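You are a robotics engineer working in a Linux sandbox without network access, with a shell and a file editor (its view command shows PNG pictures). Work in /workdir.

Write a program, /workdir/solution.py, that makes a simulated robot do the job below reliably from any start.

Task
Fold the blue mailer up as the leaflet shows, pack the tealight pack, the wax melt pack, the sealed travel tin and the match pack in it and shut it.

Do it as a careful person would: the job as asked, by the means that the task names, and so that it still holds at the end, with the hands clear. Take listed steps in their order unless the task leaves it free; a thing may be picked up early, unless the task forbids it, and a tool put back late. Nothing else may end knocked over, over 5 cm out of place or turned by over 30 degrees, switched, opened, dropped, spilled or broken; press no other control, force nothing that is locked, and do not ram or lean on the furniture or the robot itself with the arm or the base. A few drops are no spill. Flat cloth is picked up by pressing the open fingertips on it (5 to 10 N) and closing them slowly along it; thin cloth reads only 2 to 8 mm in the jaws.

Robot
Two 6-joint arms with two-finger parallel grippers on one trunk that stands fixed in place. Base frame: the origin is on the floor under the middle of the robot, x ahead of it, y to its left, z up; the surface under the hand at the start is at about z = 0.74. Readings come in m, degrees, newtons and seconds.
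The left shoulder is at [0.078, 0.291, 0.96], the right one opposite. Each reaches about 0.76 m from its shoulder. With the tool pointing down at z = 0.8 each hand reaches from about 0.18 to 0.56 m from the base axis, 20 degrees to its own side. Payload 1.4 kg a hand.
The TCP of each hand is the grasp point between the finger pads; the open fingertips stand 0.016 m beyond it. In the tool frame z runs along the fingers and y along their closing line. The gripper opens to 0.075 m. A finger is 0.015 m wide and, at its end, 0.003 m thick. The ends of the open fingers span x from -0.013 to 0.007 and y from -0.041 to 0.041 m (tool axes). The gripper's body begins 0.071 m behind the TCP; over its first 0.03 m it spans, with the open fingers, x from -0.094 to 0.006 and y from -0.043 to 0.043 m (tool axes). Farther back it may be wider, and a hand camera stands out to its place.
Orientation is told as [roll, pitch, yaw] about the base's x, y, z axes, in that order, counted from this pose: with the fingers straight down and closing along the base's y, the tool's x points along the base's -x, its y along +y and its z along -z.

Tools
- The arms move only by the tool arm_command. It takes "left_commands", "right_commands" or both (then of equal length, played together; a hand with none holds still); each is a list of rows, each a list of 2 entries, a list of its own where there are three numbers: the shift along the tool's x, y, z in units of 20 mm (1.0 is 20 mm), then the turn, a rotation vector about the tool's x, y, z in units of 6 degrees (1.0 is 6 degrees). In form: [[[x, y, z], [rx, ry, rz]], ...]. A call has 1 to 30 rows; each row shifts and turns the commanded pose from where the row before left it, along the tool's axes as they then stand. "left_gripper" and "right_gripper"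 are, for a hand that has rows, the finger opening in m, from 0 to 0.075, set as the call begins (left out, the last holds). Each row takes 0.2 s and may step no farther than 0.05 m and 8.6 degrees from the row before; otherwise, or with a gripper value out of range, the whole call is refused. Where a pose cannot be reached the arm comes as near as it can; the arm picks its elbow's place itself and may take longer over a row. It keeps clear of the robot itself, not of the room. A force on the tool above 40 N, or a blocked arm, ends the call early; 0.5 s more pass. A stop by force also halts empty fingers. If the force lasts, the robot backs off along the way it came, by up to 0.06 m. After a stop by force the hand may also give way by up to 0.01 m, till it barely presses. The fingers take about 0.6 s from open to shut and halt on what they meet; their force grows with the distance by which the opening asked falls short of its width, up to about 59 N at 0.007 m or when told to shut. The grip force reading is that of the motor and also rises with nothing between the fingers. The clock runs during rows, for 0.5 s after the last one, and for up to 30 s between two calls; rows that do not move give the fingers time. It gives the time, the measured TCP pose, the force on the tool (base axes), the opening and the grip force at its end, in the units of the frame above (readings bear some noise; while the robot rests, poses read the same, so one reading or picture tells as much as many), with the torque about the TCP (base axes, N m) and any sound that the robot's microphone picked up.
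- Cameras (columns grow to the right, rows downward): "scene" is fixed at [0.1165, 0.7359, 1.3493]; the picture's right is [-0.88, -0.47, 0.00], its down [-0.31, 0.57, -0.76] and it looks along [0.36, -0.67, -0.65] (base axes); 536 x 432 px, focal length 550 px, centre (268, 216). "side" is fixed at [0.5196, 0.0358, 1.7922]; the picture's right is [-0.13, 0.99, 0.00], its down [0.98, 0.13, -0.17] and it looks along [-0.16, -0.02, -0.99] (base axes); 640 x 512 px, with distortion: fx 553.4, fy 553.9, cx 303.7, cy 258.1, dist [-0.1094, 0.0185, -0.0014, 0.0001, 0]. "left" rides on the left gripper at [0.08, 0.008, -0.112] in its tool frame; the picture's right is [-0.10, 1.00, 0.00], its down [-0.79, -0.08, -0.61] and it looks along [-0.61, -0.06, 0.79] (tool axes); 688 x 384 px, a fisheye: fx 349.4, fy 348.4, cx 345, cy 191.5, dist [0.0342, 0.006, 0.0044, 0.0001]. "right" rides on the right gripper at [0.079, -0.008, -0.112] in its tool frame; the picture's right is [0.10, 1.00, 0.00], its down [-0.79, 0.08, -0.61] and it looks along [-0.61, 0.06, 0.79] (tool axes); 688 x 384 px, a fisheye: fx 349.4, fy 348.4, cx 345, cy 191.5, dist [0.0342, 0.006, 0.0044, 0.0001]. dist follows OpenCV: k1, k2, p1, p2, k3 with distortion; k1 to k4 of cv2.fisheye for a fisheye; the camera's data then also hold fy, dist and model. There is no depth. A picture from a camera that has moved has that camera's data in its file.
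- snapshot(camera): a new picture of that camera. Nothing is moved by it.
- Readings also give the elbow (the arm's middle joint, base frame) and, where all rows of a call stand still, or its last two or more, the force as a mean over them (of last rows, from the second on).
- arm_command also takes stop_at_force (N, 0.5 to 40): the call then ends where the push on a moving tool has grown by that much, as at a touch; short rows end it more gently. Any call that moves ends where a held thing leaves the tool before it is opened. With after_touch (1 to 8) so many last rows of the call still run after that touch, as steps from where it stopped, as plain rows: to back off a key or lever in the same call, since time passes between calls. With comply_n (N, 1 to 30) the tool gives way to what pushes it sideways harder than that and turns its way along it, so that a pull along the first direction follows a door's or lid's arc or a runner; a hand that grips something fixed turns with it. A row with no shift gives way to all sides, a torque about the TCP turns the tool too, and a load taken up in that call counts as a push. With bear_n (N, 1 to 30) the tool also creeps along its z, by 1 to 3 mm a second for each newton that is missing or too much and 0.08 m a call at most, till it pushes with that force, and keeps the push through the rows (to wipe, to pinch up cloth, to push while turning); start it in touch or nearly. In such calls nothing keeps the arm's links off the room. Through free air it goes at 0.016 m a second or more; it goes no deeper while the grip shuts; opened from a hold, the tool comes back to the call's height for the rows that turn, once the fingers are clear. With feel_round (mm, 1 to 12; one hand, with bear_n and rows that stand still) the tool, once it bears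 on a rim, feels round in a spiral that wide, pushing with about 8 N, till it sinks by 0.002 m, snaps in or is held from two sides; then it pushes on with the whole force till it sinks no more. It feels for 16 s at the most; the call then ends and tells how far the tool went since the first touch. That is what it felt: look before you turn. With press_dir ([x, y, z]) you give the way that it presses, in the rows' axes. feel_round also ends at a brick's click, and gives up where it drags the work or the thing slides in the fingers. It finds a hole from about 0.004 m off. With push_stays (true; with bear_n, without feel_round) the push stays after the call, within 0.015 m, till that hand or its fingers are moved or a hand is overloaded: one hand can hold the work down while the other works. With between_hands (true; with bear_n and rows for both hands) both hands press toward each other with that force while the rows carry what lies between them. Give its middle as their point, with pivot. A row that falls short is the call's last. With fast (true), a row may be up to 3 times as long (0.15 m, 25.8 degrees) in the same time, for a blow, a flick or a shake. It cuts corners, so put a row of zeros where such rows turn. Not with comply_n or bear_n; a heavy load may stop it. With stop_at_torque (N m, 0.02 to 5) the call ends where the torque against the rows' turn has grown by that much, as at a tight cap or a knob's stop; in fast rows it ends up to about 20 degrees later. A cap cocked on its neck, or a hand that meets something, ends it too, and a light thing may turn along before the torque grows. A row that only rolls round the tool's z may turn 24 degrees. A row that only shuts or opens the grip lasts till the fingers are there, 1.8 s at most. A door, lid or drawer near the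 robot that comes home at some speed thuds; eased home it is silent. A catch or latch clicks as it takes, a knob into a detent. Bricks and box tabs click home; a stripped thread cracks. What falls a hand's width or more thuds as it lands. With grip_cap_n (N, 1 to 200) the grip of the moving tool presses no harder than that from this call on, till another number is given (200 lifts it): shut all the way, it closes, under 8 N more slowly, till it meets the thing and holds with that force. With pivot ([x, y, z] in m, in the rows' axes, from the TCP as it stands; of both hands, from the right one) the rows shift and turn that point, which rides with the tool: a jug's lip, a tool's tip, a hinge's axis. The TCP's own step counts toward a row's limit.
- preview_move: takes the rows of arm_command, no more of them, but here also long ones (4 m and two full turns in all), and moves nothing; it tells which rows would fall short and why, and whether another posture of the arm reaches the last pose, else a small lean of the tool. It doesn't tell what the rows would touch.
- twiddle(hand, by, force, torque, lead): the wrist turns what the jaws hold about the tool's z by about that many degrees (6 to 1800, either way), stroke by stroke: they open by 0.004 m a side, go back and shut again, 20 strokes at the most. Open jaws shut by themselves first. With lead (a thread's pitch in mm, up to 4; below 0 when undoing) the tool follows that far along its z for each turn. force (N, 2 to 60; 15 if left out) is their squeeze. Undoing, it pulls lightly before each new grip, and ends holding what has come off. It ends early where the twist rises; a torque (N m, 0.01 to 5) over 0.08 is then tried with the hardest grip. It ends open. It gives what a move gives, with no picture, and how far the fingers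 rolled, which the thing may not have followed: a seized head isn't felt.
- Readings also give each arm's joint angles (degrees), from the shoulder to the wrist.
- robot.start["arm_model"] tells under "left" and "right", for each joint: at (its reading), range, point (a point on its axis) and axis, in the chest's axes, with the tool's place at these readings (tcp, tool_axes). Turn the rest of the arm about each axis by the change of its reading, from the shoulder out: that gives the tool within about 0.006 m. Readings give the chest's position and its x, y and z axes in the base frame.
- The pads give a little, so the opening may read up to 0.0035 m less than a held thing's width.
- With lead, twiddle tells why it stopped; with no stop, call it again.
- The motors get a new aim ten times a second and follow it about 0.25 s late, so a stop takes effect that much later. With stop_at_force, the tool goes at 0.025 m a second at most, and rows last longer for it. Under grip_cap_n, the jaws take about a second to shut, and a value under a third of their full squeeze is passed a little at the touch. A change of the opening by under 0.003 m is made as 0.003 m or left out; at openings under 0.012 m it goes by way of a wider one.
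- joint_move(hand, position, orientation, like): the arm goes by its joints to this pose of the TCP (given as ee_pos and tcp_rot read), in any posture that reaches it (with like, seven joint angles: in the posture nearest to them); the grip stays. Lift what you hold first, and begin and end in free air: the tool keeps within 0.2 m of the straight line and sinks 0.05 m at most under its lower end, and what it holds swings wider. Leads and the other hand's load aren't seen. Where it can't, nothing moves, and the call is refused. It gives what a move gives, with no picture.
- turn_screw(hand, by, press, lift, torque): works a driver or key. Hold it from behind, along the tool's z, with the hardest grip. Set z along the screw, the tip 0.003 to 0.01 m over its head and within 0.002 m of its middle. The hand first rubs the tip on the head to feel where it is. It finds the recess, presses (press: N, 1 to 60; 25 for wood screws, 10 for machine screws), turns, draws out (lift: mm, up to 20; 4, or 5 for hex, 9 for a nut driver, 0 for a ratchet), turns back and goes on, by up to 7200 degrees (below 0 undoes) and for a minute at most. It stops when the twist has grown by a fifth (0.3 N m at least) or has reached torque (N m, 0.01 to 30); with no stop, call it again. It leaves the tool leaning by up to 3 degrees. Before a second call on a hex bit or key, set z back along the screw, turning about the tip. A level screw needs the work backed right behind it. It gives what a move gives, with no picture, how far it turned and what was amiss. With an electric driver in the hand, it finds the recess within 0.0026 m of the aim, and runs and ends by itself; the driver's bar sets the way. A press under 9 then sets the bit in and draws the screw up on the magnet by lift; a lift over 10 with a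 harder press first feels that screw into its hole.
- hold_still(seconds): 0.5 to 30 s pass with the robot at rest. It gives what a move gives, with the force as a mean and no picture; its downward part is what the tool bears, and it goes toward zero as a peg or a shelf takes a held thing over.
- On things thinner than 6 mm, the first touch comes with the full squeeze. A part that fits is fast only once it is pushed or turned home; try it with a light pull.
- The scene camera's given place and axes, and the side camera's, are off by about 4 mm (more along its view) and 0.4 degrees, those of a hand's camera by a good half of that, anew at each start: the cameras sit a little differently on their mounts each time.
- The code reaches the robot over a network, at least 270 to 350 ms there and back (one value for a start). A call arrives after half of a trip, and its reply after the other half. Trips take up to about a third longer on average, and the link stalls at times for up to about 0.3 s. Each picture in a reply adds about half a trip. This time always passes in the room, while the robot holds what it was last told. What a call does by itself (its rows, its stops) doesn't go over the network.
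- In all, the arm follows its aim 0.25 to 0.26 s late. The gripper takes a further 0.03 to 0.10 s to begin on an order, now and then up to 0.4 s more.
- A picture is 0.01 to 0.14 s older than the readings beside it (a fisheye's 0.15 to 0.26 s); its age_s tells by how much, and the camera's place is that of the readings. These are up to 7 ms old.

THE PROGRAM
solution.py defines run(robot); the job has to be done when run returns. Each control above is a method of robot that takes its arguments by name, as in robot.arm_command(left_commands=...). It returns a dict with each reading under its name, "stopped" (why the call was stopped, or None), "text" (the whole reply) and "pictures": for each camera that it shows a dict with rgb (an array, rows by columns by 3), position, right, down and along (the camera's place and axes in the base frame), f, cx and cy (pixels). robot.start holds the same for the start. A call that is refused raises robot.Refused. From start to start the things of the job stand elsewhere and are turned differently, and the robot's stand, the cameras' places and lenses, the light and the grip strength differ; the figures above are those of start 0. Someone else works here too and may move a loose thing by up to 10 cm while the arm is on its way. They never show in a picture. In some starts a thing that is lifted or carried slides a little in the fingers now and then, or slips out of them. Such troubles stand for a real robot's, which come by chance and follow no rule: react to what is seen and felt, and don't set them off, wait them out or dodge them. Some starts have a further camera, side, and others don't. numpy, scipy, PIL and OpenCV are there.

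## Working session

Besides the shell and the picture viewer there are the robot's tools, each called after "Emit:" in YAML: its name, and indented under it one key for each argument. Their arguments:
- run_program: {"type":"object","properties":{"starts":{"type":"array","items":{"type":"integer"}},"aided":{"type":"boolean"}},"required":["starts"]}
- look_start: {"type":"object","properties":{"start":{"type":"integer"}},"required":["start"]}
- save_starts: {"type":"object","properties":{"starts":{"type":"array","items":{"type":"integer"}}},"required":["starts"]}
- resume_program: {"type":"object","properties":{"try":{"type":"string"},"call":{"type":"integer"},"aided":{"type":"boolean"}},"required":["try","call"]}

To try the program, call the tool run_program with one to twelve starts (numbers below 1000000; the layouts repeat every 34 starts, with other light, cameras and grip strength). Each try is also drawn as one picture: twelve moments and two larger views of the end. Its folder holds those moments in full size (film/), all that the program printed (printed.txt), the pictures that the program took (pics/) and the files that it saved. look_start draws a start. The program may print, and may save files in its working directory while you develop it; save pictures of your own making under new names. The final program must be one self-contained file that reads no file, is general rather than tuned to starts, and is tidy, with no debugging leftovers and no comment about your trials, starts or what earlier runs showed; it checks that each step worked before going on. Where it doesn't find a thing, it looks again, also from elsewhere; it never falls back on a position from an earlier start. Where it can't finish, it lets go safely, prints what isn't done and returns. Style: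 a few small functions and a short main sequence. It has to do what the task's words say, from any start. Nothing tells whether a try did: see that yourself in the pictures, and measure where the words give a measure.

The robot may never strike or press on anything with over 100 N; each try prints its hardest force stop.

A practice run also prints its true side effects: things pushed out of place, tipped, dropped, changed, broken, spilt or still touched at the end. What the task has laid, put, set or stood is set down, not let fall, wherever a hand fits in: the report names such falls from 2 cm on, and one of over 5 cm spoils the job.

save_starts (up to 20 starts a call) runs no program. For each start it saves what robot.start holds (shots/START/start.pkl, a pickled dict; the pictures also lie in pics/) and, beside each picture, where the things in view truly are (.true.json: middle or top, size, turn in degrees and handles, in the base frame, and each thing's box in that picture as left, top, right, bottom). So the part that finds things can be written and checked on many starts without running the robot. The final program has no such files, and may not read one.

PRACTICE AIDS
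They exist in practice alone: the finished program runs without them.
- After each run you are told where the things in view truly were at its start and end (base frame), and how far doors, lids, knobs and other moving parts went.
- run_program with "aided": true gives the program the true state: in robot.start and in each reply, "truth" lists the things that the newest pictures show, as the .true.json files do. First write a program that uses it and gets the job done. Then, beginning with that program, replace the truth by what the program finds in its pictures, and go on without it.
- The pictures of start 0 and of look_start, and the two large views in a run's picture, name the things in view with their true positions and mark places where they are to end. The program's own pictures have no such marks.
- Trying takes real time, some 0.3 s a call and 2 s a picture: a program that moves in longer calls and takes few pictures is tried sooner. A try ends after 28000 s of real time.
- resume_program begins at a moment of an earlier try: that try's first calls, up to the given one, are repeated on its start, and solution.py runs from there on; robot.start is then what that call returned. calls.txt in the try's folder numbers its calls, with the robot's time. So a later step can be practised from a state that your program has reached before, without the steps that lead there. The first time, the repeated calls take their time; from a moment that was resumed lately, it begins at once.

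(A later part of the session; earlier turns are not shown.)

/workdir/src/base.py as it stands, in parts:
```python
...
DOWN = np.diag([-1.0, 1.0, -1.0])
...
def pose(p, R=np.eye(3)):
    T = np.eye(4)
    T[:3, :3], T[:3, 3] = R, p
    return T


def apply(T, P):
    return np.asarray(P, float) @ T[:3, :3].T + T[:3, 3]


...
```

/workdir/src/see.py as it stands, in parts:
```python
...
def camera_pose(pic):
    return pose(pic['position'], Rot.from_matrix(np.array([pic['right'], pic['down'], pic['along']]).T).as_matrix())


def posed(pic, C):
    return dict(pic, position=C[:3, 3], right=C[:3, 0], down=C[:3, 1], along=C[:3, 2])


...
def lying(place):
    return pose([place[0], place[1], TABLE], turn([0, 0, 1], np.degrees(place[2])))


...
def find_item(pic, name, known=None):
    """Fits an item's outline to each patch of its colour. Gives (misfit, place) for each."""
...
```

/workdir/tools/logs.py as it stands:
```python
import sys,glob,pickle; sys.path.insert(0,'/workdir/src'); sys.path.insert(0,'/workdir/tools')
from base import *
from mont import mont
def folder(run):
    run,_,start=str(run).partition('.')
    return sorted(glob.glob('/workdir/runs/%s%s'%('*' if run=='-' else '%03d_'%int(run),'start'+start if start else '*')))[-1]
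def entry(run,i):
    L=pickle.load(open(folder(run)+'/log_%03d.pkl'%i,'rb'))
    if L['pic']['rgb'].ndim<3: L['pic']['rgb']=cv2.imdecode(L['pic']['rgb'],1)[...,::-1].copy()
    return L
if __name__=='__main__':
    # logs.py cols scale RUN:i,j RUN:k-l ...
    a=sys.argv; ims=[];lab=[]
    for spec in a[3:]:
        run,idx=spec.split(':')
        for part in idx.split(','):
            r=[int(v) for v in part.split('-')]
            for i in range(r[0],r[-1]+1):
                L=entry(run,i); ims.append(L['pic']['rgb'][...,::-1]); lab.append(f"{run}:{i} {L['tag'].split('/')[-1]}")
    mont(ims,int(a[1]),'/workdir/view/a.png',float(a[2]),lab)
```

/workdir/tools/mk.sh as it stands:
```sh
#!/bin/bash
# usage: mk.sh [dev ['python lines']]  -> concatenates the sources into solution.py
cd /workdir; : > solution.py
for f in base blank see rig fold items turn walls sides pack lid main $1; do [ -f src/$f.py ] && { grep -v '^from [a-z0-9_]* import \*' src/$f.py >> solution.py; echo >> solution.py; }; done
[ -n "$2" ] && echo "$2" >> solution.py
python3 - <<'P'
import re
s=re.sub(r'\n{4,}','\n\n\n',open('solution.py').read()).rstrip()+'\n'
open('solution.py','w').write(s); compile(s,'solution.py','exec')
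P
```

```bash
cd /workdir && tools/mk.sh && cat src/items.py && grep -n "def item_mask" -B12 -A75 src/see.py
```

```text
from fold import *

SIDE = {'tealight pack': 'L', 'wax melt pack': 'L', TIN: 'R', 'match pack': 'R'}
LOOKOUTS = (0.29, 0.28, 2), (0.45, 0.27, -5), (0.33, 0.42, 4), (0.26, 0.16, 14), (0.5, 0.4, -14), (0.42, 0.1, -10)
SOFT_GRIP = 12


def note_items(job, views, names, limit=0.04):
    """Notes where those of the items lie that show clearly. Gives their names."""
    pics, seen = [view(job.belief.x) for _, view in views], []
    for name in names:
        known = job.items.get(name)
        fits = [fit for pic in pics for fit in find_item(pic, name, known) if fit[0] < limit]
        if fits:
            job.items[name] = min(fits, key=lambda fit: fit[0] + (0 if known is None else 0.3 * np.linalg.norm(fit[1][:2] - known[:2])))[1]
            seen.append(name)
    return seen


def seek_items(job, names):
    """Looks for the items from one lookout after another."""
    missing = list(names)
    for x, y, pitch in LOOKOUTS:
        if not missing:
            return
        sides = sorted({SIDE[name] for name in missing})
        goals = {s: pose([x, -SIGN[s] * y, 0.93], turn(Y, pitch) @ DOWN) for s in sides}
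        if job.clearances(goals.values()).min() < 0.025:
            continue
        job.fly(goals, 75)
        for side in sides:
            seen = note_items(job, [job.rig.view(NAME[side])], [name for name in missing if SIDE[name] == side])
            missing = [name for name in missing if name not in seen]
    seen = missing and note_items(job, [job.rig.view(camera) for camera in (*job.rig.fixed, 'left', 'right')], missing, 0.07)
    if len(seen) < len(missing):
        raise Failed('the %s is nowhere to be seen' % next(name for name in missing if name not in seen))


def footprint(name, place):
    return apply(lying(place), item_points(name))[::2, :2]


def neighbours(job, name):
    return np.vstack([footprint(other, place) for other, place in job.items.items() if other != name])


def gap(points, others):
    return np.linalg.norm(points[:, None] - others[None], axis=2).min()


def grasp_of(job, name, place, upright=False, margin=0.005):
    """The plainest pose, with the width between the jaws, in which a hand can close round an item; or None."""
    side, (length, width, _) = SIDE[name], ITEMS[name]
    skews = (0, 30, -30, 60, -60, 90) if name == TIN else (0,) if upright else (0, 15, -15, 28, -28) + (90, 75, 105) * (length < 60)
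    leans = [(0, 0)] if upright else [(a, b) for a in (0, -12, 12, -24, 24, -36, -45) for b in (0, -9, 9)]
    others, options = neighbours(job, name), []
    for skew, (lean, tilt) in product(skews, leans):
        askew = skew * (name != TIN)
        spin = ((30 if name == TIN else SIGN[side] * np.degrees(place[2])) + skew + 60) % 180 - 60
        R = turn(Z, SIGN[side] * spin) @ turn(Y, lean) @ turn(X, tilt) @ DOWN
        T = pose(np.array([*place[:2], TABLE + 0.011 + 0.0004 * abs(tilt)]) - 0.008 * R[:, 2], R)
        span = length if askew > 60 else width / np.cos(np.radians(askew))
        crowded = gap(apply(T, np.outer((-1, 1), (span / 2000 + 0.018) * Y))[:, :2], others) < 0.02
        options.append((abs(lean) + 3 * abs(tilt) + 1.5 * min(abs(askew), 10 + abs(askew - 90)) + 30 * crowded, T, span))
    for _, T, span in sorted(options, key=lambda option: option[0]):
        way = T, T @ pose(-0.07 * Z)
        if job.room.admits(T) and all(map(job.rig.hands[side].reaches, way)) and job.clearances(way).min() > margin:
            return T, span


def come_over(job, name, upright):
    """Brings a hand over an item till its camera shows it lying under the jaws. Gives the grasp."""
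    side = SIDE[name]
    for limit in (0.05, 0.05, 0.06, 0.08, 0.1, 0.12):
        before = job.items[name]
        grasp = grasp_of(job, name, before, upright)
        if grasp is None:
            return None
        job.fly({side: grasp[0] @ pose(-0.07 * Z)}, 75)
        if not note_items(job, [job.rig.view(NAME[side])], [name], limit):
            seek_items(job, [name])
            continue
        change = job.items[name] - before
        change[2] = 0 if name == TIN else (change[2] + np.pi / 2) % np.pi - np.pi / 2
        T = lying(before + change) @ np.linalg.inv(lying(before)) @ grasp[0]
        if np.linalg.norm(change[:2]) < 0.012 and abs(change[2]) < 0.15 and job.rig.hands[side].reaches(T, spare=-0.007):
            return T, grasp[1]
    raise Failed('the %s does not come into view under the hand' % name)


def pick(job, name, upright=False):
    """Takes an item with a light grip. Gives its pose in the hand, or None if there is no way to grasp it."""
    side = SIDE[name]
    for _ in range(4):
        grasp = come_over(job, name, upright)
        if grasp is None:
            return None
        T, width = grasp
        job.rig.move(**{side: [T @ pose(-0.03 * Z), T]}, grip={side: min(75, width + 26)}, step=0.015, wait=1)
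        if apart(job.rig.hands[side].true(), T)[0] < 0.012:
            job.rig.move(**{side: T}, grip={side: 0}, grip_cap_n=SOFT_GRIP, wait=7)
            held = np.linalg.inv(job.rig.hands[side].true()) @ lying(job.items[name])
            held[1, 3] = -0.0105 * held[1, 2]
            if holds(job, name):
                job.carried = name, T
                return held
            job.rig.move(**{side: T}, grip={side: 75}, grip_cap_n=200, wait=2)
        job.rig.move(**{side: T @ pose(-0.07 * Z)})
    raise Failed('the %s does not come into the jaws' % name)


def holds(job, name):
    return ITEMS[name][1] - 6 < job.rig.hands[SIDE[name]].opening() < 62


def set_down(job, name, T):
    """Lowers the held item till it stands. Tells whether it has got down as far as T."""
    job.rig.move(**{SIDE[name]: [raised(T, 8), (T, -2.5 * Z, T[:3, 3])]}, step=0.008, wait=1)
    return job.rig.hands[SIDE[name]].true()[2, 3] - T[2, 3] < 0.01


def ease_grip(job, name, T):
    side, job.carried = SIDE[name], None
    job.rig.move(**{side: T}, grip={side: min(75, max(job.rig.hands[side].opening(), ITEMS[name][1] - 2) + 9)}, grip_cap_n=200, wait=3)


def put_back(job):
    """After a mishap: sets an item that is still in the jaws down where it was taken from."""
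    if job.carried and holds(job, job.carried[0]):
        name, T = job.carried
        side, now = SIDE[name], job.rig.hands[SIDE[name]].true()
        job.rig.move(**{side: raised(now, max(0, 1000 * (TABLE + 0.1 - now[2, 3])))}, step=0.012)
        job.fly({side: raised(T, 40)})
        set_down(job, name, T)
        ease_grip(job, name, T)


def free_spots(job, name, busy):
    """Places for an item, clear of the busy points and of the other items, the handiest first."""
    room, side = job.room, -SIGN[SIDE[name]]
    edge = room.left if side > 0 else room.right
    others = neighbours(job, name)
    spots = [np.array([x, edge - side * inward, yaw]) for x in np.arange(max(0.27, room.near + 0.045), 0.6, 0.02)
             for inward in np.arange(0, 0.16, 0.02) for yaw in (0, 0.5, -0.5, 1.0, -1.0, 1.57)]
    for spot in sorted(spots, key=lambda p: np.hypot(p[0] - 0.43, p[1] - side * 0.33) + 0.02 * abs(p[2])):
        outline = footprint(name, spot)
        if gap(outline, others) > 0.035 and not in_the_way(outline, busy) and grasp_of(job, name, spot, True, 0.03):
            yield spot


def in_the_way(outline, busy):
    return (np.linalg.norm(outline[:, None] - busy[None, :, :2], axis=2) < busy[:, 2]).any()


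def put_aside(job, name, busy):
    """Moves an item to a free spot on its side of the table."""
    side, hand = SIDE[name], job.rig.hands[SIDE[name]]
    held = None if next(free_spots(job, name, busy), None) is None else pick(job, name)
    if held is None:
        return
    start = goal = hand.true()
    for _ in range(3):
        job.rig.move(**{side: raised(goal, 40)})
        goals = (lying(spot + [0, 0, half]) @ np.linalg.inv(held) for spot in free_spots(job, name, busy) for half in (0, np.pi))
        goal = next((T for T in goals if -60 < spin_of(side, T) < 120 and all(map(hand.reaches, (T, raised(T, 40), T @ pose(-0.07 * Z))))), start)
        job.fly({side: raised(goal, 40)})
        if not holds(job, name) or set_down(job, name, goal):
            break
        busy = np.vstack([busy, (*goal[:2, 3], 0.05)])
    if holds(job, name):
        job.items[name] = place_of(goal @ held)
        ease_grip(job, name, goal)
    job.rig.move(**{side: goal @ pose(-0.07 * Z)}, grip_cap_n=200)
    job.rig.send({}, grip={side: 75}, wait=2)
    if name not in note_items(job, [job.rig.view(NAME[side])], [other for other in ITEMS if SIDE[other] == side and other not in job.packed], 0.04):
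        seek_items(job, [name])


def spin_of(side, T):
    """How far a hand's camera is turned from the robot toward that hand's own side."""
    return SIGN[side] * np.degrees(np.arctan2(-T[0, 1], T[1, 1]))


def place_of(T):
    return np.array([T[0, 3], T[1, 3], np.arctan2(T[1, 0], T[0, 0])])


def clear_table(job, busy):
    """Puts aside the items that lie in the way; busy holds discs (x, y, radius)."""
    for _ in range(3):
        for name in sorted(ITEMS, key=lambda name: -abs(job.items[name][1])):
            if in_the_way(footprint(name, job.items[name]), busy):
                put_aside(job, name, busy)
                job.park(SIDE[name])
210-    shape = frames_of(np.eye(4), angles)
211-    centre = carried(shape[RIM_PANEL], RIM_POINT).mean(0) * (1, 1, 0)
212-
213-    def score(p):
214-        frames = lying(p) @ pose(-centre) @ shape
215-        return sum(cover(pic, m, frames) for pic, m in zip(pics, maps))
216-    middle = np.median(grid[blue, :2], 0)
217-    seeds = [climb(score, [*middle, yaw], (0.02, 0.02, 0.15), 1) for yaw in np.arange(12) * np.pi / 6]
218-    best = climb(score, max(seeds, key=lambda s: s[0])[1], (0.01, 0.01, 0.06))[1]
219-    return np.array([*apply(lying(best), -centre)[:2], best[2]])
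220-
221-
222:def item_mask(rgb, name):
223-    red, blue = tints(rgb)
224-    mask = {'tealight pack': lambda: (red + 1.2 * np.maximum(blue, 0) < -0.1) & (blue > -0.55),
225-            'wax melt pack': lambda: (blue > 0.21) & (red > -0.025) & (red < 0.35),
226-            'sealed travel tin': lambda: (blue < -0.17) & (red > -0.1) & (red < 0.14 - 0.2 * blue),
227-            'match pack': lambda: red > 0.24 - 0.3 * np.minimum(blue, 0) - 0.09 * (rgb[..., 0] > 244) * (blue > -0.05)}[name]() & (rgb.max(2) > 25)
228-    if name == TIN:
229-        gleam = (rgb[..., :2].min(2) > 240) & (cv2.dilate(np.uint8(mask), np.ones((25, 25))) > 0)
230-        mask |= gleam & (np.median(rgb[..., 1]) < 205)
231-    return cv2.morphologyEx(cv2.medianBlur(np.uint8(mask), 3), cv2.MORPH_CLOSE, np.ones((3, 3)))
232-
233-
234-def item_points(name):
235-    length, width, height = ITEMS[name]
236-    if name == TIN:
237-        rim = COMPASS.T * width / 2
238-    else:
239-        rim = np.array([(x * length / 2, y * width / 2) for x in (-1, 0, 1) for y in (-1, 0, 1)])
240-    return np.array([(*p, z) for p in rim for z in (0, height)]) / 1000
241-
242-
243-def lying(place):
244-    return pose([place[0], place[1], TABLE], turn([0, 0, 1], np.degrees(place[2])))
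245-
246-
247-def lightness(pic, name, T):
248-    """How light an item's top is against the table round it."""
249-    top = np.array([(x, y, 1) for x in np.linspace(-0.35, 0.35, 7) for y in np.linspace(-0.3, 0.3, 5)]) * ITEMS[name] / 1000
250-    ring = np.c_[COMPASS.T * 0.06, np.zeros(24)]
251-    top, ring = (sample(pic['rgb'], project(pic, apply(T, P))[None])[0].max(1) for P in (top, ring))
252-    return np.percentile(top, 60) / (np.percentile(ring, 60) + 1)
253-
254-
255-def looks_right(pic, mask, name, place, known):
256-    """Tells an item from shadows and cups of its tint. Only near its known place may a pack be dark, as in the hand's shadow."""
257-    light = lightness(pic, name, lying(place))
258-    if name == TIN:
259-        top = apply(lying(place), item_points(name)[1::2] * (0.8, 0.8, 1))
260-        return light * sample(mask, project(pic, top)[None]).mean() > 0.42
261-    return light > 0.93 or (known is not None and np.linalg.norm(place[:2] - known[:2]) < 0.04)
262-
263-
264-def find_item(pic, name, known=None):
265-    """Fits an item's outline to each patch of its colour. Gives (misfit, place) for each."""
266-    mask, points, found = item_mask(pic['rgb'], name), item_points(name), []
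267-    count, labels, stats, centres = cv2.connectedComponentsWithStats(mask)
268-    for k in sorted(range(1, count), key=lambda k: -stats[k, 4])[:6]:
269-        centre = on_table(pic, centres[k], TABLE + 0.012)
270-        if stats[k, 4] < 50 or not (0.1 < centre[0] < 0.85 and abs(centre[1]) < 0.6):
271-            continue
272-        seen = (np.argwhere(labels == k)[:, ::-1] @ COMPASS).max(0) + 0.3
273-
274-        def misfit(place):
275-            return (project(pic, apply(lying(place), points)) @ COMPASS).max(0) - seen
276-        size = np.mean(seen + np.roll(seen, 12))
277-        fits = [least_squares(misfit, [*centre, yaw], x_scale=(0.01, 0.01, 0.3), loss='soft_l1', max_nfev=20) for yaw in (0.1, 1.1, 2.1)[:1 if name == TIN else 3]]
278-        fit = min(fits, key=lambda f: f.cost)
279-        if looks_right(pic, mask, name, fit.x, known):
280-            found.append((max(0, np.mean(abs(fit.fun)) - 0.3) / size, fit.x))
281-    return found
```

```bash
cd /workdir && python3 tools/logs.py 4 0.55 079.68:102,104,106,108,110,112,115,117 079.86:101,103,105,107,109,111,113,115; sed -n 1,200p src/rig.py
```

```text
from see import *

SPRING = np.array([80, 80, 80, 10, 10, 10.0])
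FLEX = np.array([0.31, 0.07, 0.03, 0.04, 0.1, 0.11])
APEX = np.array([[0.007, -0.0385, 0.0133], [0.007, 0.0385, 0.0133]])
HULL = np.array([(x, y, z) for x in (-94, 7) for y in (-45, 45) for z in (-71, -100)] + [(x, y, z) for x in (70, 102) for y in (-20, 20) for z in (-105, -135)]) / 1000
OPEN_HULL = np.vstack([HULL, [(x, y, -0.055) for x in (-0.08, 0.007) for y in (-0.067, 0.067)]])
FINGER = np.array([(x, y, z) for z, slant, thick in ((17, -7, 3), (-30, -52, 17), (-75, -94, 32)) for x in (slant, 8) for y in (-1, thick)])
BULK = np.array([(x, y, z) for z, half in ((17, 45), (-60, 100), (-280, 100)) for x in (-half, half) for y in (-half, half)]) / 1000
NAME = {'L': 'left', 'R': 'right'}
FOLDS = list(PANELS)


class Failed(Exception):
    """A step has not worked."""


class Belief:
    """A Gaussian over the arms' and cameras' errors, the mailer's place and its fold angles."""
    ARM = [0.05] * 6 + [0.004] * 3 + [0.008] * 3
    CAMERA = [0.004, 0.004, 0.007] + [0.007] * 3
    PARTS = dict(place=[0.02, 0.02, 0.1], **{name: [0.05] for name in FOLDS},
                 left=ARM, right=ARM, scene=CAMERA, side=CAMERA, jitter=[0.0006] * 3 + [0.002] * 3)
    COARSE = np.array([0.005, 0.005, 0.04] + [3.5] * len(FOLDS) + [0.03] * 42)

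    def __init__(self):
        ends = np.cumsum([len(v) for v in self.PARTS.values()])
        self.index = {k: np.arange(e - len(v), e) for (k, v), e in zip(self.PARTS.items(), ends)}
        self.x = np.zeros(ends[-1])
        self.cov = np.diag(np.concatenate(list(self.PARTS.values())) ** 2)

    def get(self, name, x=None):
        return (self.x if x is None else x)[self.index[name]]

    def reset(self, name, value, spread):
        i = self.index[name]
        self.x[i], self.cov[i], self.cov[:, i] = value, 0, 0
        self.cov[i, i] = np.square(spread)

    def loosen(self, name, spread):
        i = self.index[name]
        self.cov[i, i] += np.square(spread)

    def place(self, x=None):
        return lying(self.get('place', x))

    def angles(self, x=None):
        return {name: float(self.get(name, x)[0]) for name in FOLDS}

    def frames(self, x=None):
        return frames_of(self.place(x), self.angles(x))

    def settle(self, views, free, spread):
        """A coarse fit, by silhouettes, of what is too uncertain for its edges to be found."""
        maps, steps = [card_map(view(self.x)) for _, view in views], np.eye(len(self.x))[free] * spread

        def score(z):
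            x = self.x + z @ steps
            frames = self.frames(x)
            return sum(cover(view(x), shown, frames) for (_, view), shown in zip(views, maps)) / 40 - z @ z / 2
        z = np.zeros(len(free))
        for way in np.eye(len(free)):
            z = max((z + way * v for v in np.linspace(-3, 3, 13)), key=score)
        return self.x + climb(score, z, np.full(len(free), 0.4), 2)[1] @ steps

    def update(self, views, reaches=(14, 8, 4, 2)):
        """Fits the belief to views: (camera, function from the state to the posed picture). Gives the count of matched edge points."""
        self.reset('jitter', 0, self.PARTS['jitter'])
        sigma = np.sqrt(np.diag(self.cov))
        parts = {camera for camera, _ in views} | {'jitter', 'place'} | {f for f in FOLDS if sigma[self.index[f]] > 0.1}
        active = np.sort(np.concatenate([self.index[k] for k in parts]))
        prior = np.linalg.inv(self.cov / np.outer(sigma, sigma))
        alone = sigma / np.sqrt(np.diag(prior))
        free = active[alone[active] > self.COARSE[active]]
        x = self.settle(views, free, alone) if len(free) else self.x.copy()
        for reach in reaches:
            frames = self.frames(x)
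            found = [(view, find_edges(view(x), frames, reach)) for _, view in views]
            found = [(view, e) for view, e in found if e]
            if not found:
                return 0

            def misfit(x):
                frames = self.frames(x)
                return np.concatenate([edge_misfit(view(x), frames, e) for view, e in found])
            r0, x0 = misfit(x), x.copy()
            J = np.zeros((len(r0), len(x)))
            for i in active:
                J[:, i] = (misfit(x + np.eye(len(x))[i] * sigma[i] * 0.01) - r0) * 100
            for scale in np.geomspace(reach / 2, max(0.5, reach / 8), 8):
                r = r0 + J @ ((x - x0) / sigma)
                w = 0.25 / (1 + (r / scale) ** 2) ** 2 / max(1, scale) ** 2
                H = J.T @ (J * w[:, None]) + prior
                x = x - sigma * np.linalg.solve(H, J.T @ (w * r) + prior @ ((x - self.x) / sigma))
        self.x, self.cov = x, np.linalg.inv(H) * np.outer(sigma, sigma)
        return int((abs(misfit(x)) < 1.2).sum())

    def agreement(self, views):
        """The share of the mailer's silhouette that shows blue, less the share that shows the table."""
        pics, frames = [view(self.x) for _, view in views], self.frames()
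        maps = [card_map(pic) for pic in pics]
        return sum(cover(p, m, frames) for p, m in zip(pics, maps)) / (sum(cover(p, abs(m), frames) for p, m in zip(pics, maps)) + 1)


class Hand:
    """One arm: turns true poses and forces into commands, and readings into true poses and forces."""

    def __init__(self, rig, side):
        start = rig.robot.start
        self.rig, self.name = rig, NAME[side]
        self.kin = Kin(start['arm_model'][self.name], np.array(start['chest position']))
        self.cmd = self.read()
        self.mount = np.linalg.inv(self.cmd) @ camera_pose(start['pictures'][self.name])
        self.shift = np.zeros(3)

    def reading(self, key):
        return self.rig.last[self.name + '_' + key]

    def opening(self):
        return self.reading('grip_width') * 1000

    def read(self):
        return pose(self.reading('ee_pos'), rpy(*self.reading('tcp_rot')))

    def solve(self, T):
        q, room = self.kin.ik(T, np.radians(self.reading('joint angles'))[[0, 1, 3, 4, 5, 6]])
        if room < -20 and apart(self.kin.fk(q)[0], T)[0] > 0.004:
            raise Failed('the %s hand cannot reach that far' % self.name)
        return q

    def reaches(self, T, hull=OPEN_HULL, spare=0.0):
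        """Whether the arm can stand at T, with some room to its joints' ends, to its full stretch and to the robot's body."""
        spare += 0.006 * self.rig.mishaps
        hull, farther = apply(T, hull) - spare, pose((0.015 + spare) * unit(T[:3, 3] - self.kin.point[0])) @ T
        return ((hull[:, 0] > 0.175) | (hull[:, 2] > 0.888)).all() and self.kin.ik(T)[1] > 8 and self.kin.ik(farther)[1] > 0

    def bent(self, read):
        q = self.solve(read)
        return q + FLEX * (q - self.solve(self.cmd))

    def corrected(self, q, x=None):
        e = self.rig.belief.get(self.name, x)
        T = self.kin.fk(q + e[:6])[0]
        return pose(T[:3, 3] + e[6:9], cv2.Rodrigues(e[9:])[0] @ T[:3, :3])

    def true(self):
        return self.corrected(self.bent(self.read()))

    def command(self, T, *loads):
        """The command under which the tool stands at T while it exerts the loads: force, point, force, point ..."""
        e = self.rig.belief.get(self.name)
        q = self.solve(pose(T[:3, 3] - e[6:9], cv2.Rodrigues(-e[9:])[0] @ T[:3, :3]))
        wrench = sum((np.r_[force, np.cross(point - T[:3, 3], force)] for force, point in zip(loads[::2], loads[1::2])), np.zeros(6))
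        sprung = self.kin.jac(q)[1].T @ wrench / SPRING
        sprung /= max(1, np.degrees(abs(sprung).max()) / 12.3)
        return self.kin.fk(q - e[:6] + (1 + FLEX) * sprung)[0]

    def push(self):
        """The force that the fingertips exert, from how far the joints are sprung."""
        q = self.solve(self.read())
        T, J = self.kin.jac(q)
        A = J[:3].T + np.cross(J[3:].T, T[:3, :3] @ [0, 0, 0.015])
        return np.linalg.lstsq(A / SPRING[:, None], self.solve(self.cmd) - q, rcond=None)[0]

    def camera(self):
        """The hand camera's pose, counted from where the fingertips have been seen to be."""
        return pose(-self.shift) @ self.mount

    def view(self, pic):
        q = self.bent(camera_pose(pic) @ np.linalg.inv(self.mount))
        pic = dict(pic, robot=[project(posed(pic, self.camera()), (FINGER + (0, self.opening() / 2, 0)) * (1, s, 1) / 1000) for s in (-1, 1)])
        return lambda x: posed(pic, self.corrected(q, x) @ twist(self.rig.belief.get('jitter', x)) @ self.camera())

    def tip_shift(self, pic):
        """Where the open fingertips stand in the hand camera's picture, as a shift of the tool."""
        pic = posed(pic, self.mount)
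        tips = [find_tip(pic, uv) for uv in project(pic, APEX)]
        if any(t is None for t in tips):
            return None
        fit = least_squares(lambda m: (project(pic, APEX + m / 1000) - tips).ravel(), np.zeros(3))
        return fit.x / 1000 if abs(fit.fun).max() < 1.5 else None


class Rig:
    """Both arms and the cameras."""

    def __init__(self, robot):
        self.robot, self.last, self.belief = robot, robot.start, Belief()
        self.clicks = self.mishaps = 0
        self.hands = {side: Hand(self, side) for side in 'LR'}
        self.fixed = [camera for camera in ('scene', 'side') if camera in robot.start['pictures']]

    def play(self, ways, grip, options):
        """One call along commanded poses. If card or an item slips from the jaws, it goes on from there."""
        call = dict(options)
        for side, way in ways.items():
            steps = [np.linalg.inv(A) @ B for A, B in zip([self.hands[side].cmd] + way, way)]
            call[NAME[side] + '_commands'] = [[(D[:3, 3] / 0.02).tolist(), (np.degrees(rotvec(D[:3, :3])) / 6).tolist()] for D in steps]
            if side in grip:
                call[NAME[side] + '_gripper'] = float(np.clip(grip[side] / 1000, 0, 0.075))
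```

View /workdir/view/a.png

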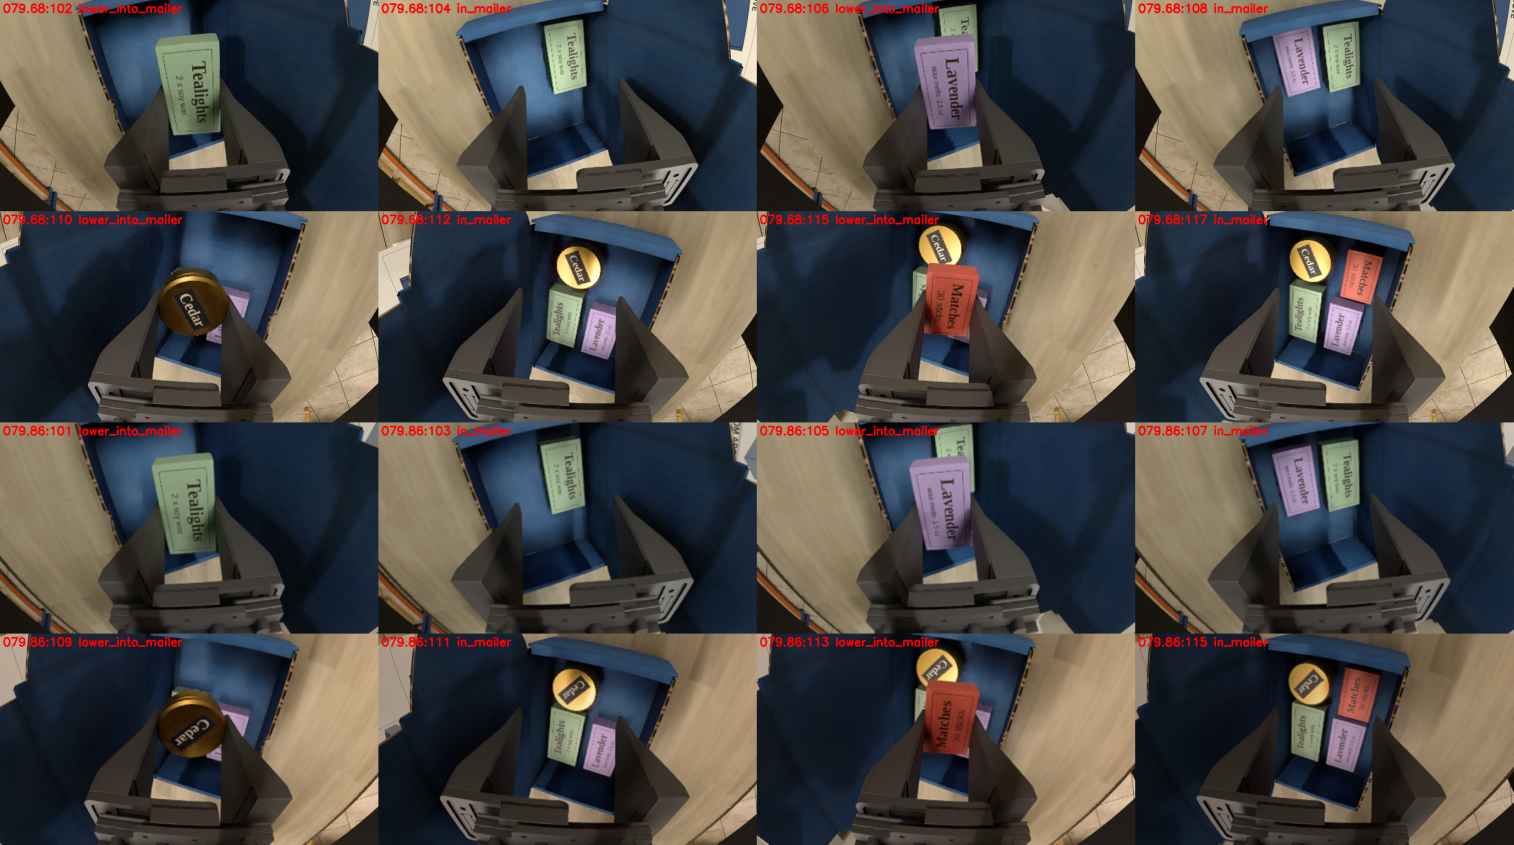

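```bash
cd /workdir && cat > /tmp/seat.py <<'P'
import sys,re; sys.path.insert(0,'/workdir/tools')
from logs import *
from pack import *
np.set_printoptions(precision=1,suppress=True,linewidth=200)
rows={n:[] for n in ITEMS}
def load(f):
    L=pickle.load(open(f,'rb')); L['pic']['rgb']=cv2.imdecode(L['pic']['rgb'],1)[...,::-1].copy(); return L
for d in sorted(glob.glob('/workdir/runs/07[6-9]_start*')):
    fs=sorted(glob.glob(d+'/log_*.pkl'))[80:]; Ls=[pickle.load(open(f,'rb')) for f in fs]
    names=list(ITEMS); k=0; ent=None
    for f,L in zip(fs,Ls):
        if 'lower_into' in L['tag'] and L['cam']!='scene': ent=f
        if 'in_mailer' in L['tag'] and ent and k<4:
            n=names[k]; k+=1; h=SIDE[n]; s=-1 if h=='L' else 1
            E,M=load(ent),load(f); ent=None
            V=pose([0.4,0,TABLE+0.019],DOWN)
            pic=posed(E['pic'],V@np.linalg.inv(E['true'][h])@camera_pose(E['pic']))
            fits=find_item(pic,n,np.array([0.4,0,0]))
            if not fits: print(d,n,'unseen in hand'); continue
            fit=min(fits,key=lambda f:f[0]); seat=(np.linalg.inv(V)@lying(fit[1]))[:2,3]*1000
            T={t['name']:t for t in M['truth']}; m=T['blue mailer']
            p=apply(np.linalg.inv(lying([*m['centre'][:2],np.radians(m['yaw'])])),T[n]['centre'])*1000
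            B=lying(M['x'][:3]); f2=find_item(M['pic'],n,M['x'][:3]); 
            f2=min(f2,key=lambda f:f[0]) if f2 else (9,np.zeros(3))
            q=(np.linalg.inv(B)@lying(f2[1]))[:2,3]*1000
            rows[n].append([fit[0]*100,*seat,s*p[0],p[1],p[2],f2[0]*100,s*q[0],q[1],int(d.split('start')[1])])
for n,r in rows.items():
    r=np.array(r); print(n); 
    if 'tea' in n: print(r)
    print(' seat mean/sd',r[:,1].mean().round(1),r[:,1].std().round(1),'fit',r[:,0].mean().round(1),r[:,0].max().round(1),'| true x',r[:,3].mean().round(1),r[:,3].std().round(1),'| x-seat',(r[:,3]-r[:,1]).mean().round(1),(r[:,3]-r[:,1]).std().round(1),
      '| placed fit',np.median(r[:,6]).round(1),r[:,6].max().round(1),'err x',np.median(r[:,7]-r[:,3]).round(1),(r[:,7]-r[:,3]).std().round(1),'err y',np.median(r[:,8]-r[:,4]).round(1),(r[:,8]-r[:,4]).std().round(1))
P
python3 /tmp/seat.py
```

```text
/workdir/runs/078_start69 sealed travel tin unseen in hand
/workdir/runs/078_start71 sealed travel tin unseen in hand
/workdir/runs/078_start72 sealed travel tin unseen in hand
/workdir/runs/078_start73 sealed travel tin unseen in hand
/workdir/runs/078_start74 sealed travel tin unseen in hand
/workdir/runs/078_start77 sealed travel tin unseen in hand
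/workdir/runs/078_start78 sealed travel tin unseen in hand
/workdir/runs/079_start76 sealed travel tin unseen in hand
/workdir/runs/079_start79 sealed travel tin unseen in hand
/workdir/runs/079_start82 sealed travel tin unseen in hand
tealight pack
[[ 5.  -2.7  2.9 31.6 25.6 12.   1.7 26.4 25.9 61. ]
 [ 3.1 -0.6  2.5 30.4 32.5 12.   1.5 28.2 33.8 68. ]
 [ 4.6 -4.7  3.6 26.4 24.5 12.   0.7 24.8 25.6 69. ]
 [ 4.5  1.7  3.9 25.4 23.3 12.   0.4 30.6 32.2 70. ]
 [ 2.4  0.3  3.  33.  30.  12.   1.6 28.7 30.3 71. ]
 [ 2.8  1.2  2.7 35.9 25.2 12.   2.2 30.7 28.8 72. ]
 [ 4.1 -1.   1.6 33.  28.2 12.   1.4 27.8 31.2 73. ]
 [ 2.3  0.5  2.3 28.5 31.5 12.   1.2 26.3 37.  74. ]
 [ 2.3  1.7  3.2 25.8 24.4 12.   0.6 27.2 27.4 75. ]
 [ 2.2 -0.9  3.5 29.  30.  12.   0.7 28.1 33.  77. ]
 [ 3.1 -0.7  3.9 29.  28.  12.   0.2 27.8 30.6 78. ]
 [ 3.7 -3.9  2.8 32.6 31.4 12.   2.1 27.4 33.  68. ]
 [ 2.5  2.1  3.3 33.5 30.6 12.   1.2 29.1 34.1 72. ]
 [ 3.   0.7  3.2 33.5 29.6 12.   1.3 29.7 34.  76. ]
 [ 2.7 -1.7  2.8 30.5 27.5 12.   0.5 27.4 29.7 79. ]
 [ 5.6 -6.4  2.9 26.6 25.5 12.   0.4 23.9 27.6 80. ]
 [ 2.8  0.6  3.  28.7 20.7 12.   1.2 27.3 28.  81. ]
 [ 3.  -2.4  2.7 28.5 28.5 12.   1.4 24.4 29.1 82. ]
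 [ 3.8 -1.4  3.1 30.  29.  12.   1.4 27.3 32.4 83. ]
 [ 3.3 -3.3  2.8 28.  26.  12.   0.8 25.7 26.2 84. ]
 [ 3.1 -1.   2.9 32.1 26.1 12.   0.9 28.9 29.  85. ]
 [ 2.3 -5.6  3.  22.5 29.4 12.   0.4 22.7 28.9 86. ]
 [ 3.3 -0.9  3.5 24.9 22.3 12.   0.6 28.6 28.1 87. ]]
 seat mean/sd -1.2 2.3 fit 3.3 5.6 | true x 29.5 3.3 | x-seat 30.8 3.2 | placed fit 1.2 2.2 err x -2.6 2.7 err y 2.9 2.3
wax melt pack
 seat mean/sd -1.7 1.9 fit 8.3 11.9 | true x 32.0 3.7 | x-seat 33.6 2.9 | placed fit 1.2 3.2 err x -4.0 2.7 err y 1.3 1.6
sealed travel tin
 seat mean/sd -121.1 130.2 fit 10.3 32.7 | true x 42.9 1.9 | x-seat 163.9 129.3 | placed fit 2.7 3.8 err x -5.7 1.2 err y 1.8 1.3
match pack
 seat mean/sd -1.5 1.6 fit 3.9 5.9 | true x 39.8 2.3 | x-seat 41.4 1.8 | placed fit 1.6 2.2 err x -4.1 1.1 err y -1.6 1.6
```

```bash
cd /workdir && cat tools/replay.py; sed -n 200,330p src/rig.py; grep -n "class Job" -A175 src/fold.py
```

```text
"""Offline replay of a look: job=load(run, ids); job.look(); show(job)"""
import sys,glob,pickle; sys.path.insert(0,'/workdir/src'); sys.path.insert(0,'/workdir/tools')
from main import *
from logs import entry,folder
SHORT = {'front wall': 'front', 'back wall': 'back', 'lid': 'lid', 'tuck flap': 'tuck'}
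for _s, _n in (('L', 'left'), ('R', 'right')):
    for _k, _v in {'front ear': 'fear', 'back ear': 'bear', 'outer wall': 'outer', 'wall top': 'top', 'inner wall': 'inner', 'lid wing': 'wing'}.items(): SHORT[_n + ' ' + _k] = _v + _s
def upgrade(x, cov):
    if len(x) < len(Belief().x):
        x, cov = np.insert(x, 3, 0), np.insert(np.insert(cov, 3, 0, 0), 3, 0, 1); cov[3, 3] = 0.0025
    return x, cov
def load(run,ids):
    E=[entry(run,i) for i in ids]; S=pickle.load(open(sorted(glob.glob(folder(run)+'/state_*_c*.pkl'))[0],'rb'))
    rig=Rig.__new__(Rig); rig.belief=Belief(); rig.belief.x,rig.belief.cov=upgrade(E[0]['x'].copy(),E[0]['cov'].copy()); rig.hands={}; rig.fixed=S['fixed']
    for h,(cmd,mount,shift,kin) in S['H'].items():
        H=rig.hands[h]=Hand.__new__(Hand); H.rig,H.name,H.mount,H.shift=rig,NAME[h],mount,shift; H.kin=Kin.__new__(Kin); H.kin.__dict__.update(kin)
    V={}
    for L in E:
        c=L['cam']; pic=dict(L['raw'],rgb=L['pic']['rgb'])
        if L['q'] is None: pic['robot']=[project(pic,apply(T,BULK)) for T in L['true'].values()]
        if L['q'] is None: V[c]=(lambda pic,c:lambda x:posed(pic,camera_pose(pic)@twist(rig.belief.get(c,x))))(pic,c)
        else:
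            H=rig.hands[c[0].upper()]; pic['robot']=L['pic'].get('fingers') or L['pic']['robot']
            V[c]=(lambda pic,H,q:lambda x:posed(pic,H.corrected(q,x)@twist(rig.belief.get('jitter',x))@pose(-H.shift)@H.mount))(pic,H,L['q'])
    rig.view=lambda c:(c,V[c]); job=Job(rig); job.cams=tuple(V); T={}
    for L in E: T.update({t['name']:t for t in L['truth'] or []})
    job.T=T; job.A={SHORT[k[12:]]:t['now'] for k,t in T.items() if k[12:] in SHORT and 'now' in t}; return job
def show(job,*names):
    B=job.belief; m=job.T.get('blue mailer'); p=B.get('place'); a=B.angles()
    return ('err %.0f %.0f %.0f tilt %s '%(*(p[:2]-m['centre'][:2])*1000,(np.degrees(p[2])-m['yaw']+180)%360-180,m['tilt']) if m else '')+' '.join('%s=%.0f(%s)'%(n,a[n],'%.0f'%job.A[n] if n in job.A else '?') for n in names)
def looks(run,pattern):
    import re
    for l in open(folder(run)+'/log.txt'):
        m=re.search(r'#(\d+) LOOK \S*'+pattern,l)
        if m: yield int(m.group(1))
                call[NAME[side] + '_gripper'] = float(np.clip(grip[side] / 1000, 0, 0.075))
        self.last = self.robot.arm_command(**call)
        stopped = self.last['stopped']
        self.clicks += sum(line.count('click') for line in self.last['text'].split('\n') if line.startswith('heard'))
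        short = [side for side in ways if NAME[side] + ' hand out of reach' in self.last['text']]
        for side, way in ways.items():
            self.hands[side].cmd = self.hands[side].read() if stopped or side in short else way[-1]
        if stopped and 'left the tool' in stopped:
            row = int(re.search(r'\d+', stopped).group())
            self.send({side: way[row - 1:] for side, way in ways.items()}, grip=grip)
        elif stopped or short:
            raise Failed(stopped or 'a hand could not get to its place')

    def send(self, paths, step=0.02, deg=6.0, grip=None, wait=0, **options):
        """Plays the commanded poses of both hands together, in rows of at most step and deg; grip is in mm."""
        grip = grip or {}
        paths = {h: [self.hands[h].cmd] + paths.get(h, []) for h in {*paths, *grip}}
        n = max(2, *map(len, paths.values()))
        paths = {h: p + p[-1:] * (n - len(p)) for h, p in paths.items()}
        ways = {h: [] for h in paths}
        for i in range(1, n):
            gaps = [apart(p[i - 1], p[i]) for p in paths.values()]
            k = max(1, *(int(np.ceil(max(d / step, a / deg) - 1e-6)) for d, a in gaps))
            for h, p in paths.items():
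                ways[h] += [blend(p[i - 1], p[i], (j + 1) / k) for j in range(k)]
        ways = {h: w + w[-1:] * wait for h, w in ways.items()}
        for first in range(0, max(map(len, ways.values())), 30):
            self.play({h: way[first:first + 30] for h, way in ways.items()}, grip, options)

    def move(self, **options):
        """Moves the hands (L=, R=) through true poses; a tuple adds the force to push with there."""
        paths = {h: options.pop(h) for h in 'LR' if h in options}
        paths = {h: p if isinstance(p, list) else [p] for h, p in paths.items()}
        self.send({h: [self.hands[h].command(*(a if isinstance(a, tuple) else (a,))) for a in p] for h, p in paths.items()}, **options)

    def pause(self, seconds):
        self.last = self.robot.hold_still(seconds=seconds)

    def jump(self, side, T):
        """Goes to T by the joints, which also puts an end to any doubt about the commanded pose."""
        hand = self.hands[side]
        angles = Rot.from_matrix(T[:3, :3] @ DOWN).as_euler('xyz', degrees=True)
        self.last = self.robot.joint_move(hand=hand.name, position=T[:3, 3].tolist(), orientation=angles.tolist())
        hand.cmd = hand.read() if self.last['stopped'] else T

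    def view(self, camera):
        pic = self.robot.snapshot(camera=camera)['pictures'][camera]
        for hand in self.hands.values():
            if hand.name == camera:
                return camera, hand.view(pic)
        pic = dict(pic, robot=[project(pic, apply(hand.true(), BULK)) for hand in self.hands.values()])
        return camera, lambda x: posed(pic, camera_pose(pic) @ twist(self.belief.get(camera, x)))
49:class Job:
50-    """Two-handed work in the mailer's frame (mm), which may be mirrored in x."""
51-
52-    def __init__(self, rig):
53-        self.rig, self.belief, self.holding, self.braced = rig, rig.belief, None, False
54-        self.items, self.room, self.carried = {}, None, None
55-        self.rolled, self.latched, self.packed, self.folded = set(), set(), set(), set()
56-        self.sides('R')
57-
58-    def sides(self, worker, mirror=None):
59-        self.worker, self.helper, self.mirror = worker, OTHER[worker], mirror or SIGN[worker]
60-
61-    def frame(self):
62-        return self.belief.place() @ np.diag([self.mirror, 1, 1, 1])
63-
64-    def name(self, panel):
65-        """The panel's full name; of a pair, the one on the +x side."""
66-        return panel if panel in PANELS else panel + 'LR'[self.mirror > 0]
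67-
68-    def angle(self, panel):
69-        return self.belief.angles()[self.name(panel)]
70-
71-    def expect(self, spread=3.0, **angles):
72-        for panel, angle in angles.items():
73-            self.belief.reset(self.name(panel), angle, spread)
74-
75-    def doubt(self, spread, *panels):
76-        for panel in panels:
77-            self.belief.loosen(self.name(panel), spread)
78-
79-    def on_panel(self, panel, point, **bent):
80-        angles = {**self.belief.angles(), **{self.name(k): v for k, v in bent.items()}}
81-        flip = np.array([self.mirror, 1, 1])
82-        return flip * apply(panel_pose(self.name(panel), angles), flip * point / 1000) * 1000
83-
84-    def tip(self, pad):
85-        """A point of the fingertips in the tool's frame: pad is its offset along the closing line, or (toward the camera, that)."""
86-        x, y = pad if isinstance(pad, tuple) else (0, pad)
87-        return TIP + np.array([x, self.mirror * y, 0]) / 1000
88-
89-    def spot(self, point, axes, pad=0, force=(0, 0, 0)):
90-        """Pose, force and contact point of a hand whose fingertip is at point."""
91-        M = self.frame()
92-        P, R = apply(M, np.divide(point, 1000)), M[:3, :3] @ axes @ np.diag([1, self.mirror, 1])
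93-        return pose(P - R @ self.tip(pad), R), M[:3, :3] @ force, P
94-
95-    def feel(self, side, pad=0):
96-        """A fingertip's place and push."""
97-        hand, back = self.rig.hands[side], np.linalg.inv(self.frame())
98-        return apply(back @ hand.true(), self.tip(pad)) * 1000, back[:3, :3] @ hand.push()
99-
100-    def lag(self, spot):
101-        """How far the working hand has stayed from a spot."""
102-        return apart(self.rig.hands[self.worker].true(), spot[0])[0] * 1000
103-
104-    def help(self, spots, grip=None, **options):
105-        self.rig.move(**{self.helper: spots}, grip=None if grip is None else {self.helper: grip}, **options)
106-
107-    def work(self, spots, grip=None, **options):
108-        """Moves the working hand, while a holding hand takes up its push."""
109-        paths = {self.worker: spots}
110-        if self.holding:
111-            T, press, P = self.holding
112-            if self.braced:
113-                paths[self.helper] = [(T, press, P, -force, point) for _, force, point in spots]
114-            else:
115-                extra = [0.5 * F * (1, 1, 0) + max(0, np.linalg.norm([*F[:2], max(F[2], 0)]) + 0.6 * min(F[2], 0)) * Z for _, F, _ in spots]
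116-                paths[self.helper] = [(T, press - more, P) for more in extra]
117-        self.rig.move(**paths, grip=None if grip is None else {self.worker: grip}, **options)
118-
119-    def hover(self, point, axes, grip):
120-        """Brings the helping hand to a point by the mailer, and follows if a look shows that to have moved."""
121-        for _ in range(3):
122-            goal = self.spot(point, axes)[0]
123-            far = apart(self.rig.hands[self.helper].true(), goal)[0] > 0.2
124-            self.help(self.way_round(self.helper, goal) if far else [goal], grip=grip, **TRAVEL)
125-            self.look(0.006)
126-            if apart(goal, self.spot(point, axes)[0])[0] < 0.018:
127-                return
128-
129-    def hold(self, point, axes, press=7, above=70):
130-        """Pins the mailer to the table with the helping hand's closed fingertips."""
131-        p = np.array([*point, 4.0])
132-        self.hover(p + above * Z, axes, 0)
133-        self.holding = self.spot(p, axes, force=-press * Z)
134-        self.help([self.spot(p + 10 * Z, axes), self.spot(p, axes), self.holding], step=0.012)
135-
136-    def pinch(self, point, axes, above=60):
137-        """Takes the front wall from above with the helping hand, whose jaws open the wider the farther it leans out."""
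138-        self.hover(np.add(point, above * Z), axes, 40)
139-        lean = np.clip(6 * self.rig.mishaps - 60 - self.on_panel('front', (0, -116, 0))[1], 0, 34)
140-        self.help([self.spot(np.add(point, (0, -lean / 2, up)), axes) for up in (above, 0)], grip=40 + lean, step=0.015)
141-        self.holding = self.spot(point, axes)
142-        self.help([self.holding], grip=0, wait=3)
143-        self.check_pinch(self.helper, 'front')
144-        self.expect(front=90)
145-
146-    def check_pinch(self, side, panel):
147-        if not 1.2 < self.rig.hands[side].opening() < 4:
148-            self.doubt(10, panel)
149-            raise Failed('the %s is not between the fingers' % panel)
150-
151-    def bear(self, press):
152-        """Presses the pinched mailer down."""
153-        T, _, P = self.holding
154-        self.holding = T, -press * Z, P
155-        self.help([T, self.holding], step=0.012)
156-
157-    def heel(self, degrees):
158-        """Lifts the pinched mailer's +x side, about the far end of its other side flap."""
159-        M, foot, R = self.frame(), -0.2 * X, turn(Y, -degrees)
160-        self.help([self.holding[0], M @ pose(foot - R @ foot, R) @ np.linalg.inv(M) @ self.holding[0]], step=0.012)
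161-
162-    def let_go(self, above=70, grip=None):
163-        T, self.holding, self.braced = self.holding[0], None, False
164-        if grip:
165-            self.help([T], step=0.012)
166-            self.help([T], grip=grip, wait=2)
167-        self.help([T, raised(T, above)], step=0.015)
168-
169-    def sweep(self, arc, start, end, across, along=0.0, stride=20, limit=26):
170-        """Turns a panel along an arc, pushing as hard as it proves to need."""
171-        aimed = reached = start
172-        for _ in range(int((end - start) / stride) + 14):
173-            goal = min(end, aimed + stride, reached + stride + 5)
174-            self.work([arc.spot(a, across, along) for a in np.linspace(aimed, goal, 2 + int(abs(goal - aimed) / 15))[1:]], step=0.008)
175-            aimed = goal
176-            reached, felt = arc.felt(aimed)
177-            self.expect(**{arc.crease: reached})
178-            if aimed == end and (reached > end - 1.5 or across == limit):
179-                break
180-            across = min(limit, max(felt, across + 0.2 * np.radians(aimed - reached) * np.linalg.norm(arc.spoke(aimed))))
181-        if reached < end - 16:
182-            raise Failed('the %s does not fold' % arc.crease)
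183-
184-    def look(self, moved=0.003, cameras=('left', 'right', 'scene')):
185-        """Corrects the belief by pictures, and seeks farther if the mailer is not where it was thought to be."""
186-        views = [self.rig.view(camera) for camera in cameras]
187-        for hand in NAME.values():
188-            self.belief.loosen(hand, [0] * 6 + [0.001] * 3 + [0.003] * 3)
189-        belief, fits = self.belief, []
190-        before = belief.x, belief.cov
191-        for spread in (moved, 0.035, 0.015):
192-            belief.x, belief.cov = before[0].copy(), before[1].copy()
193-            if len(fits) == 2:
194-                place = find_mailer([view(belief.x) for _, view in views], belief.angles())
195-                belief.reset('place', belief.get('place') if place is None else place, 0.001)
196-            belief.loosen('place', (spread, spread, min(8 * spread, 0.2)))
197-            matched = belief.update(views)
198-            fits.append((belief.agreement(views) - 0.03 * len(fits), belief.x, belief.cov))
199-            if not moved or (matched > 60 and fits[-1][0] > 0.88):
200-                break
201-        agreement, belief.x, belief.cov = max(fits, key=lambda fit: fit[0])
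202-        if agreement < 0.7:
203-            raise Failed('the mailer does not look as it should')
204-        return views
205-
206-    def clearances(self, poses):
207-        """How far an open hand keeps from the standing parts of the mailer, at each of the poses."""
208-        rim = carried(self.belief.frames()[RIM_PANEL], RIM_POINT)
209-        points = np.vstack([rim, (rim + [rim[RIM_PANEL == k].mean(0) for k in RIM_PANEL]) / 2])
210-        points = points[points[:, 2] > TABLE + 0.015]
211-        local = np.array([apply(np.linalg.inv(T), points) for T in poses])[:, :, None]
212-        return np.linalg.norm(local - np.clip(local, HAND_BOXES[:, 0], HAND_BOXES[:, 1]), axis=3).min((1, 2), initial=1.0)
213-
214-    def way_round(self, side, T):
215-        """A hand's way to T through free air, which swings out to its own side, goes over the top or passes in front where the mailer is in between."""
216-        def wide(A):
217-            return pose(-SIGN[side] * max(0, 0.28 + SIGN[side] * A[1, 3]) * Y) @ A
218-
219-        def high(A):
220-            return pose(max(0, 1.02 - A[2, 3]) * Z) @ A
221-
222-        def near(A):
223-            return pose([min(0, 0.25 - A[0, 3]), 0, max(0, 0.95 - A[2, 3])]) @ A
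224-
```

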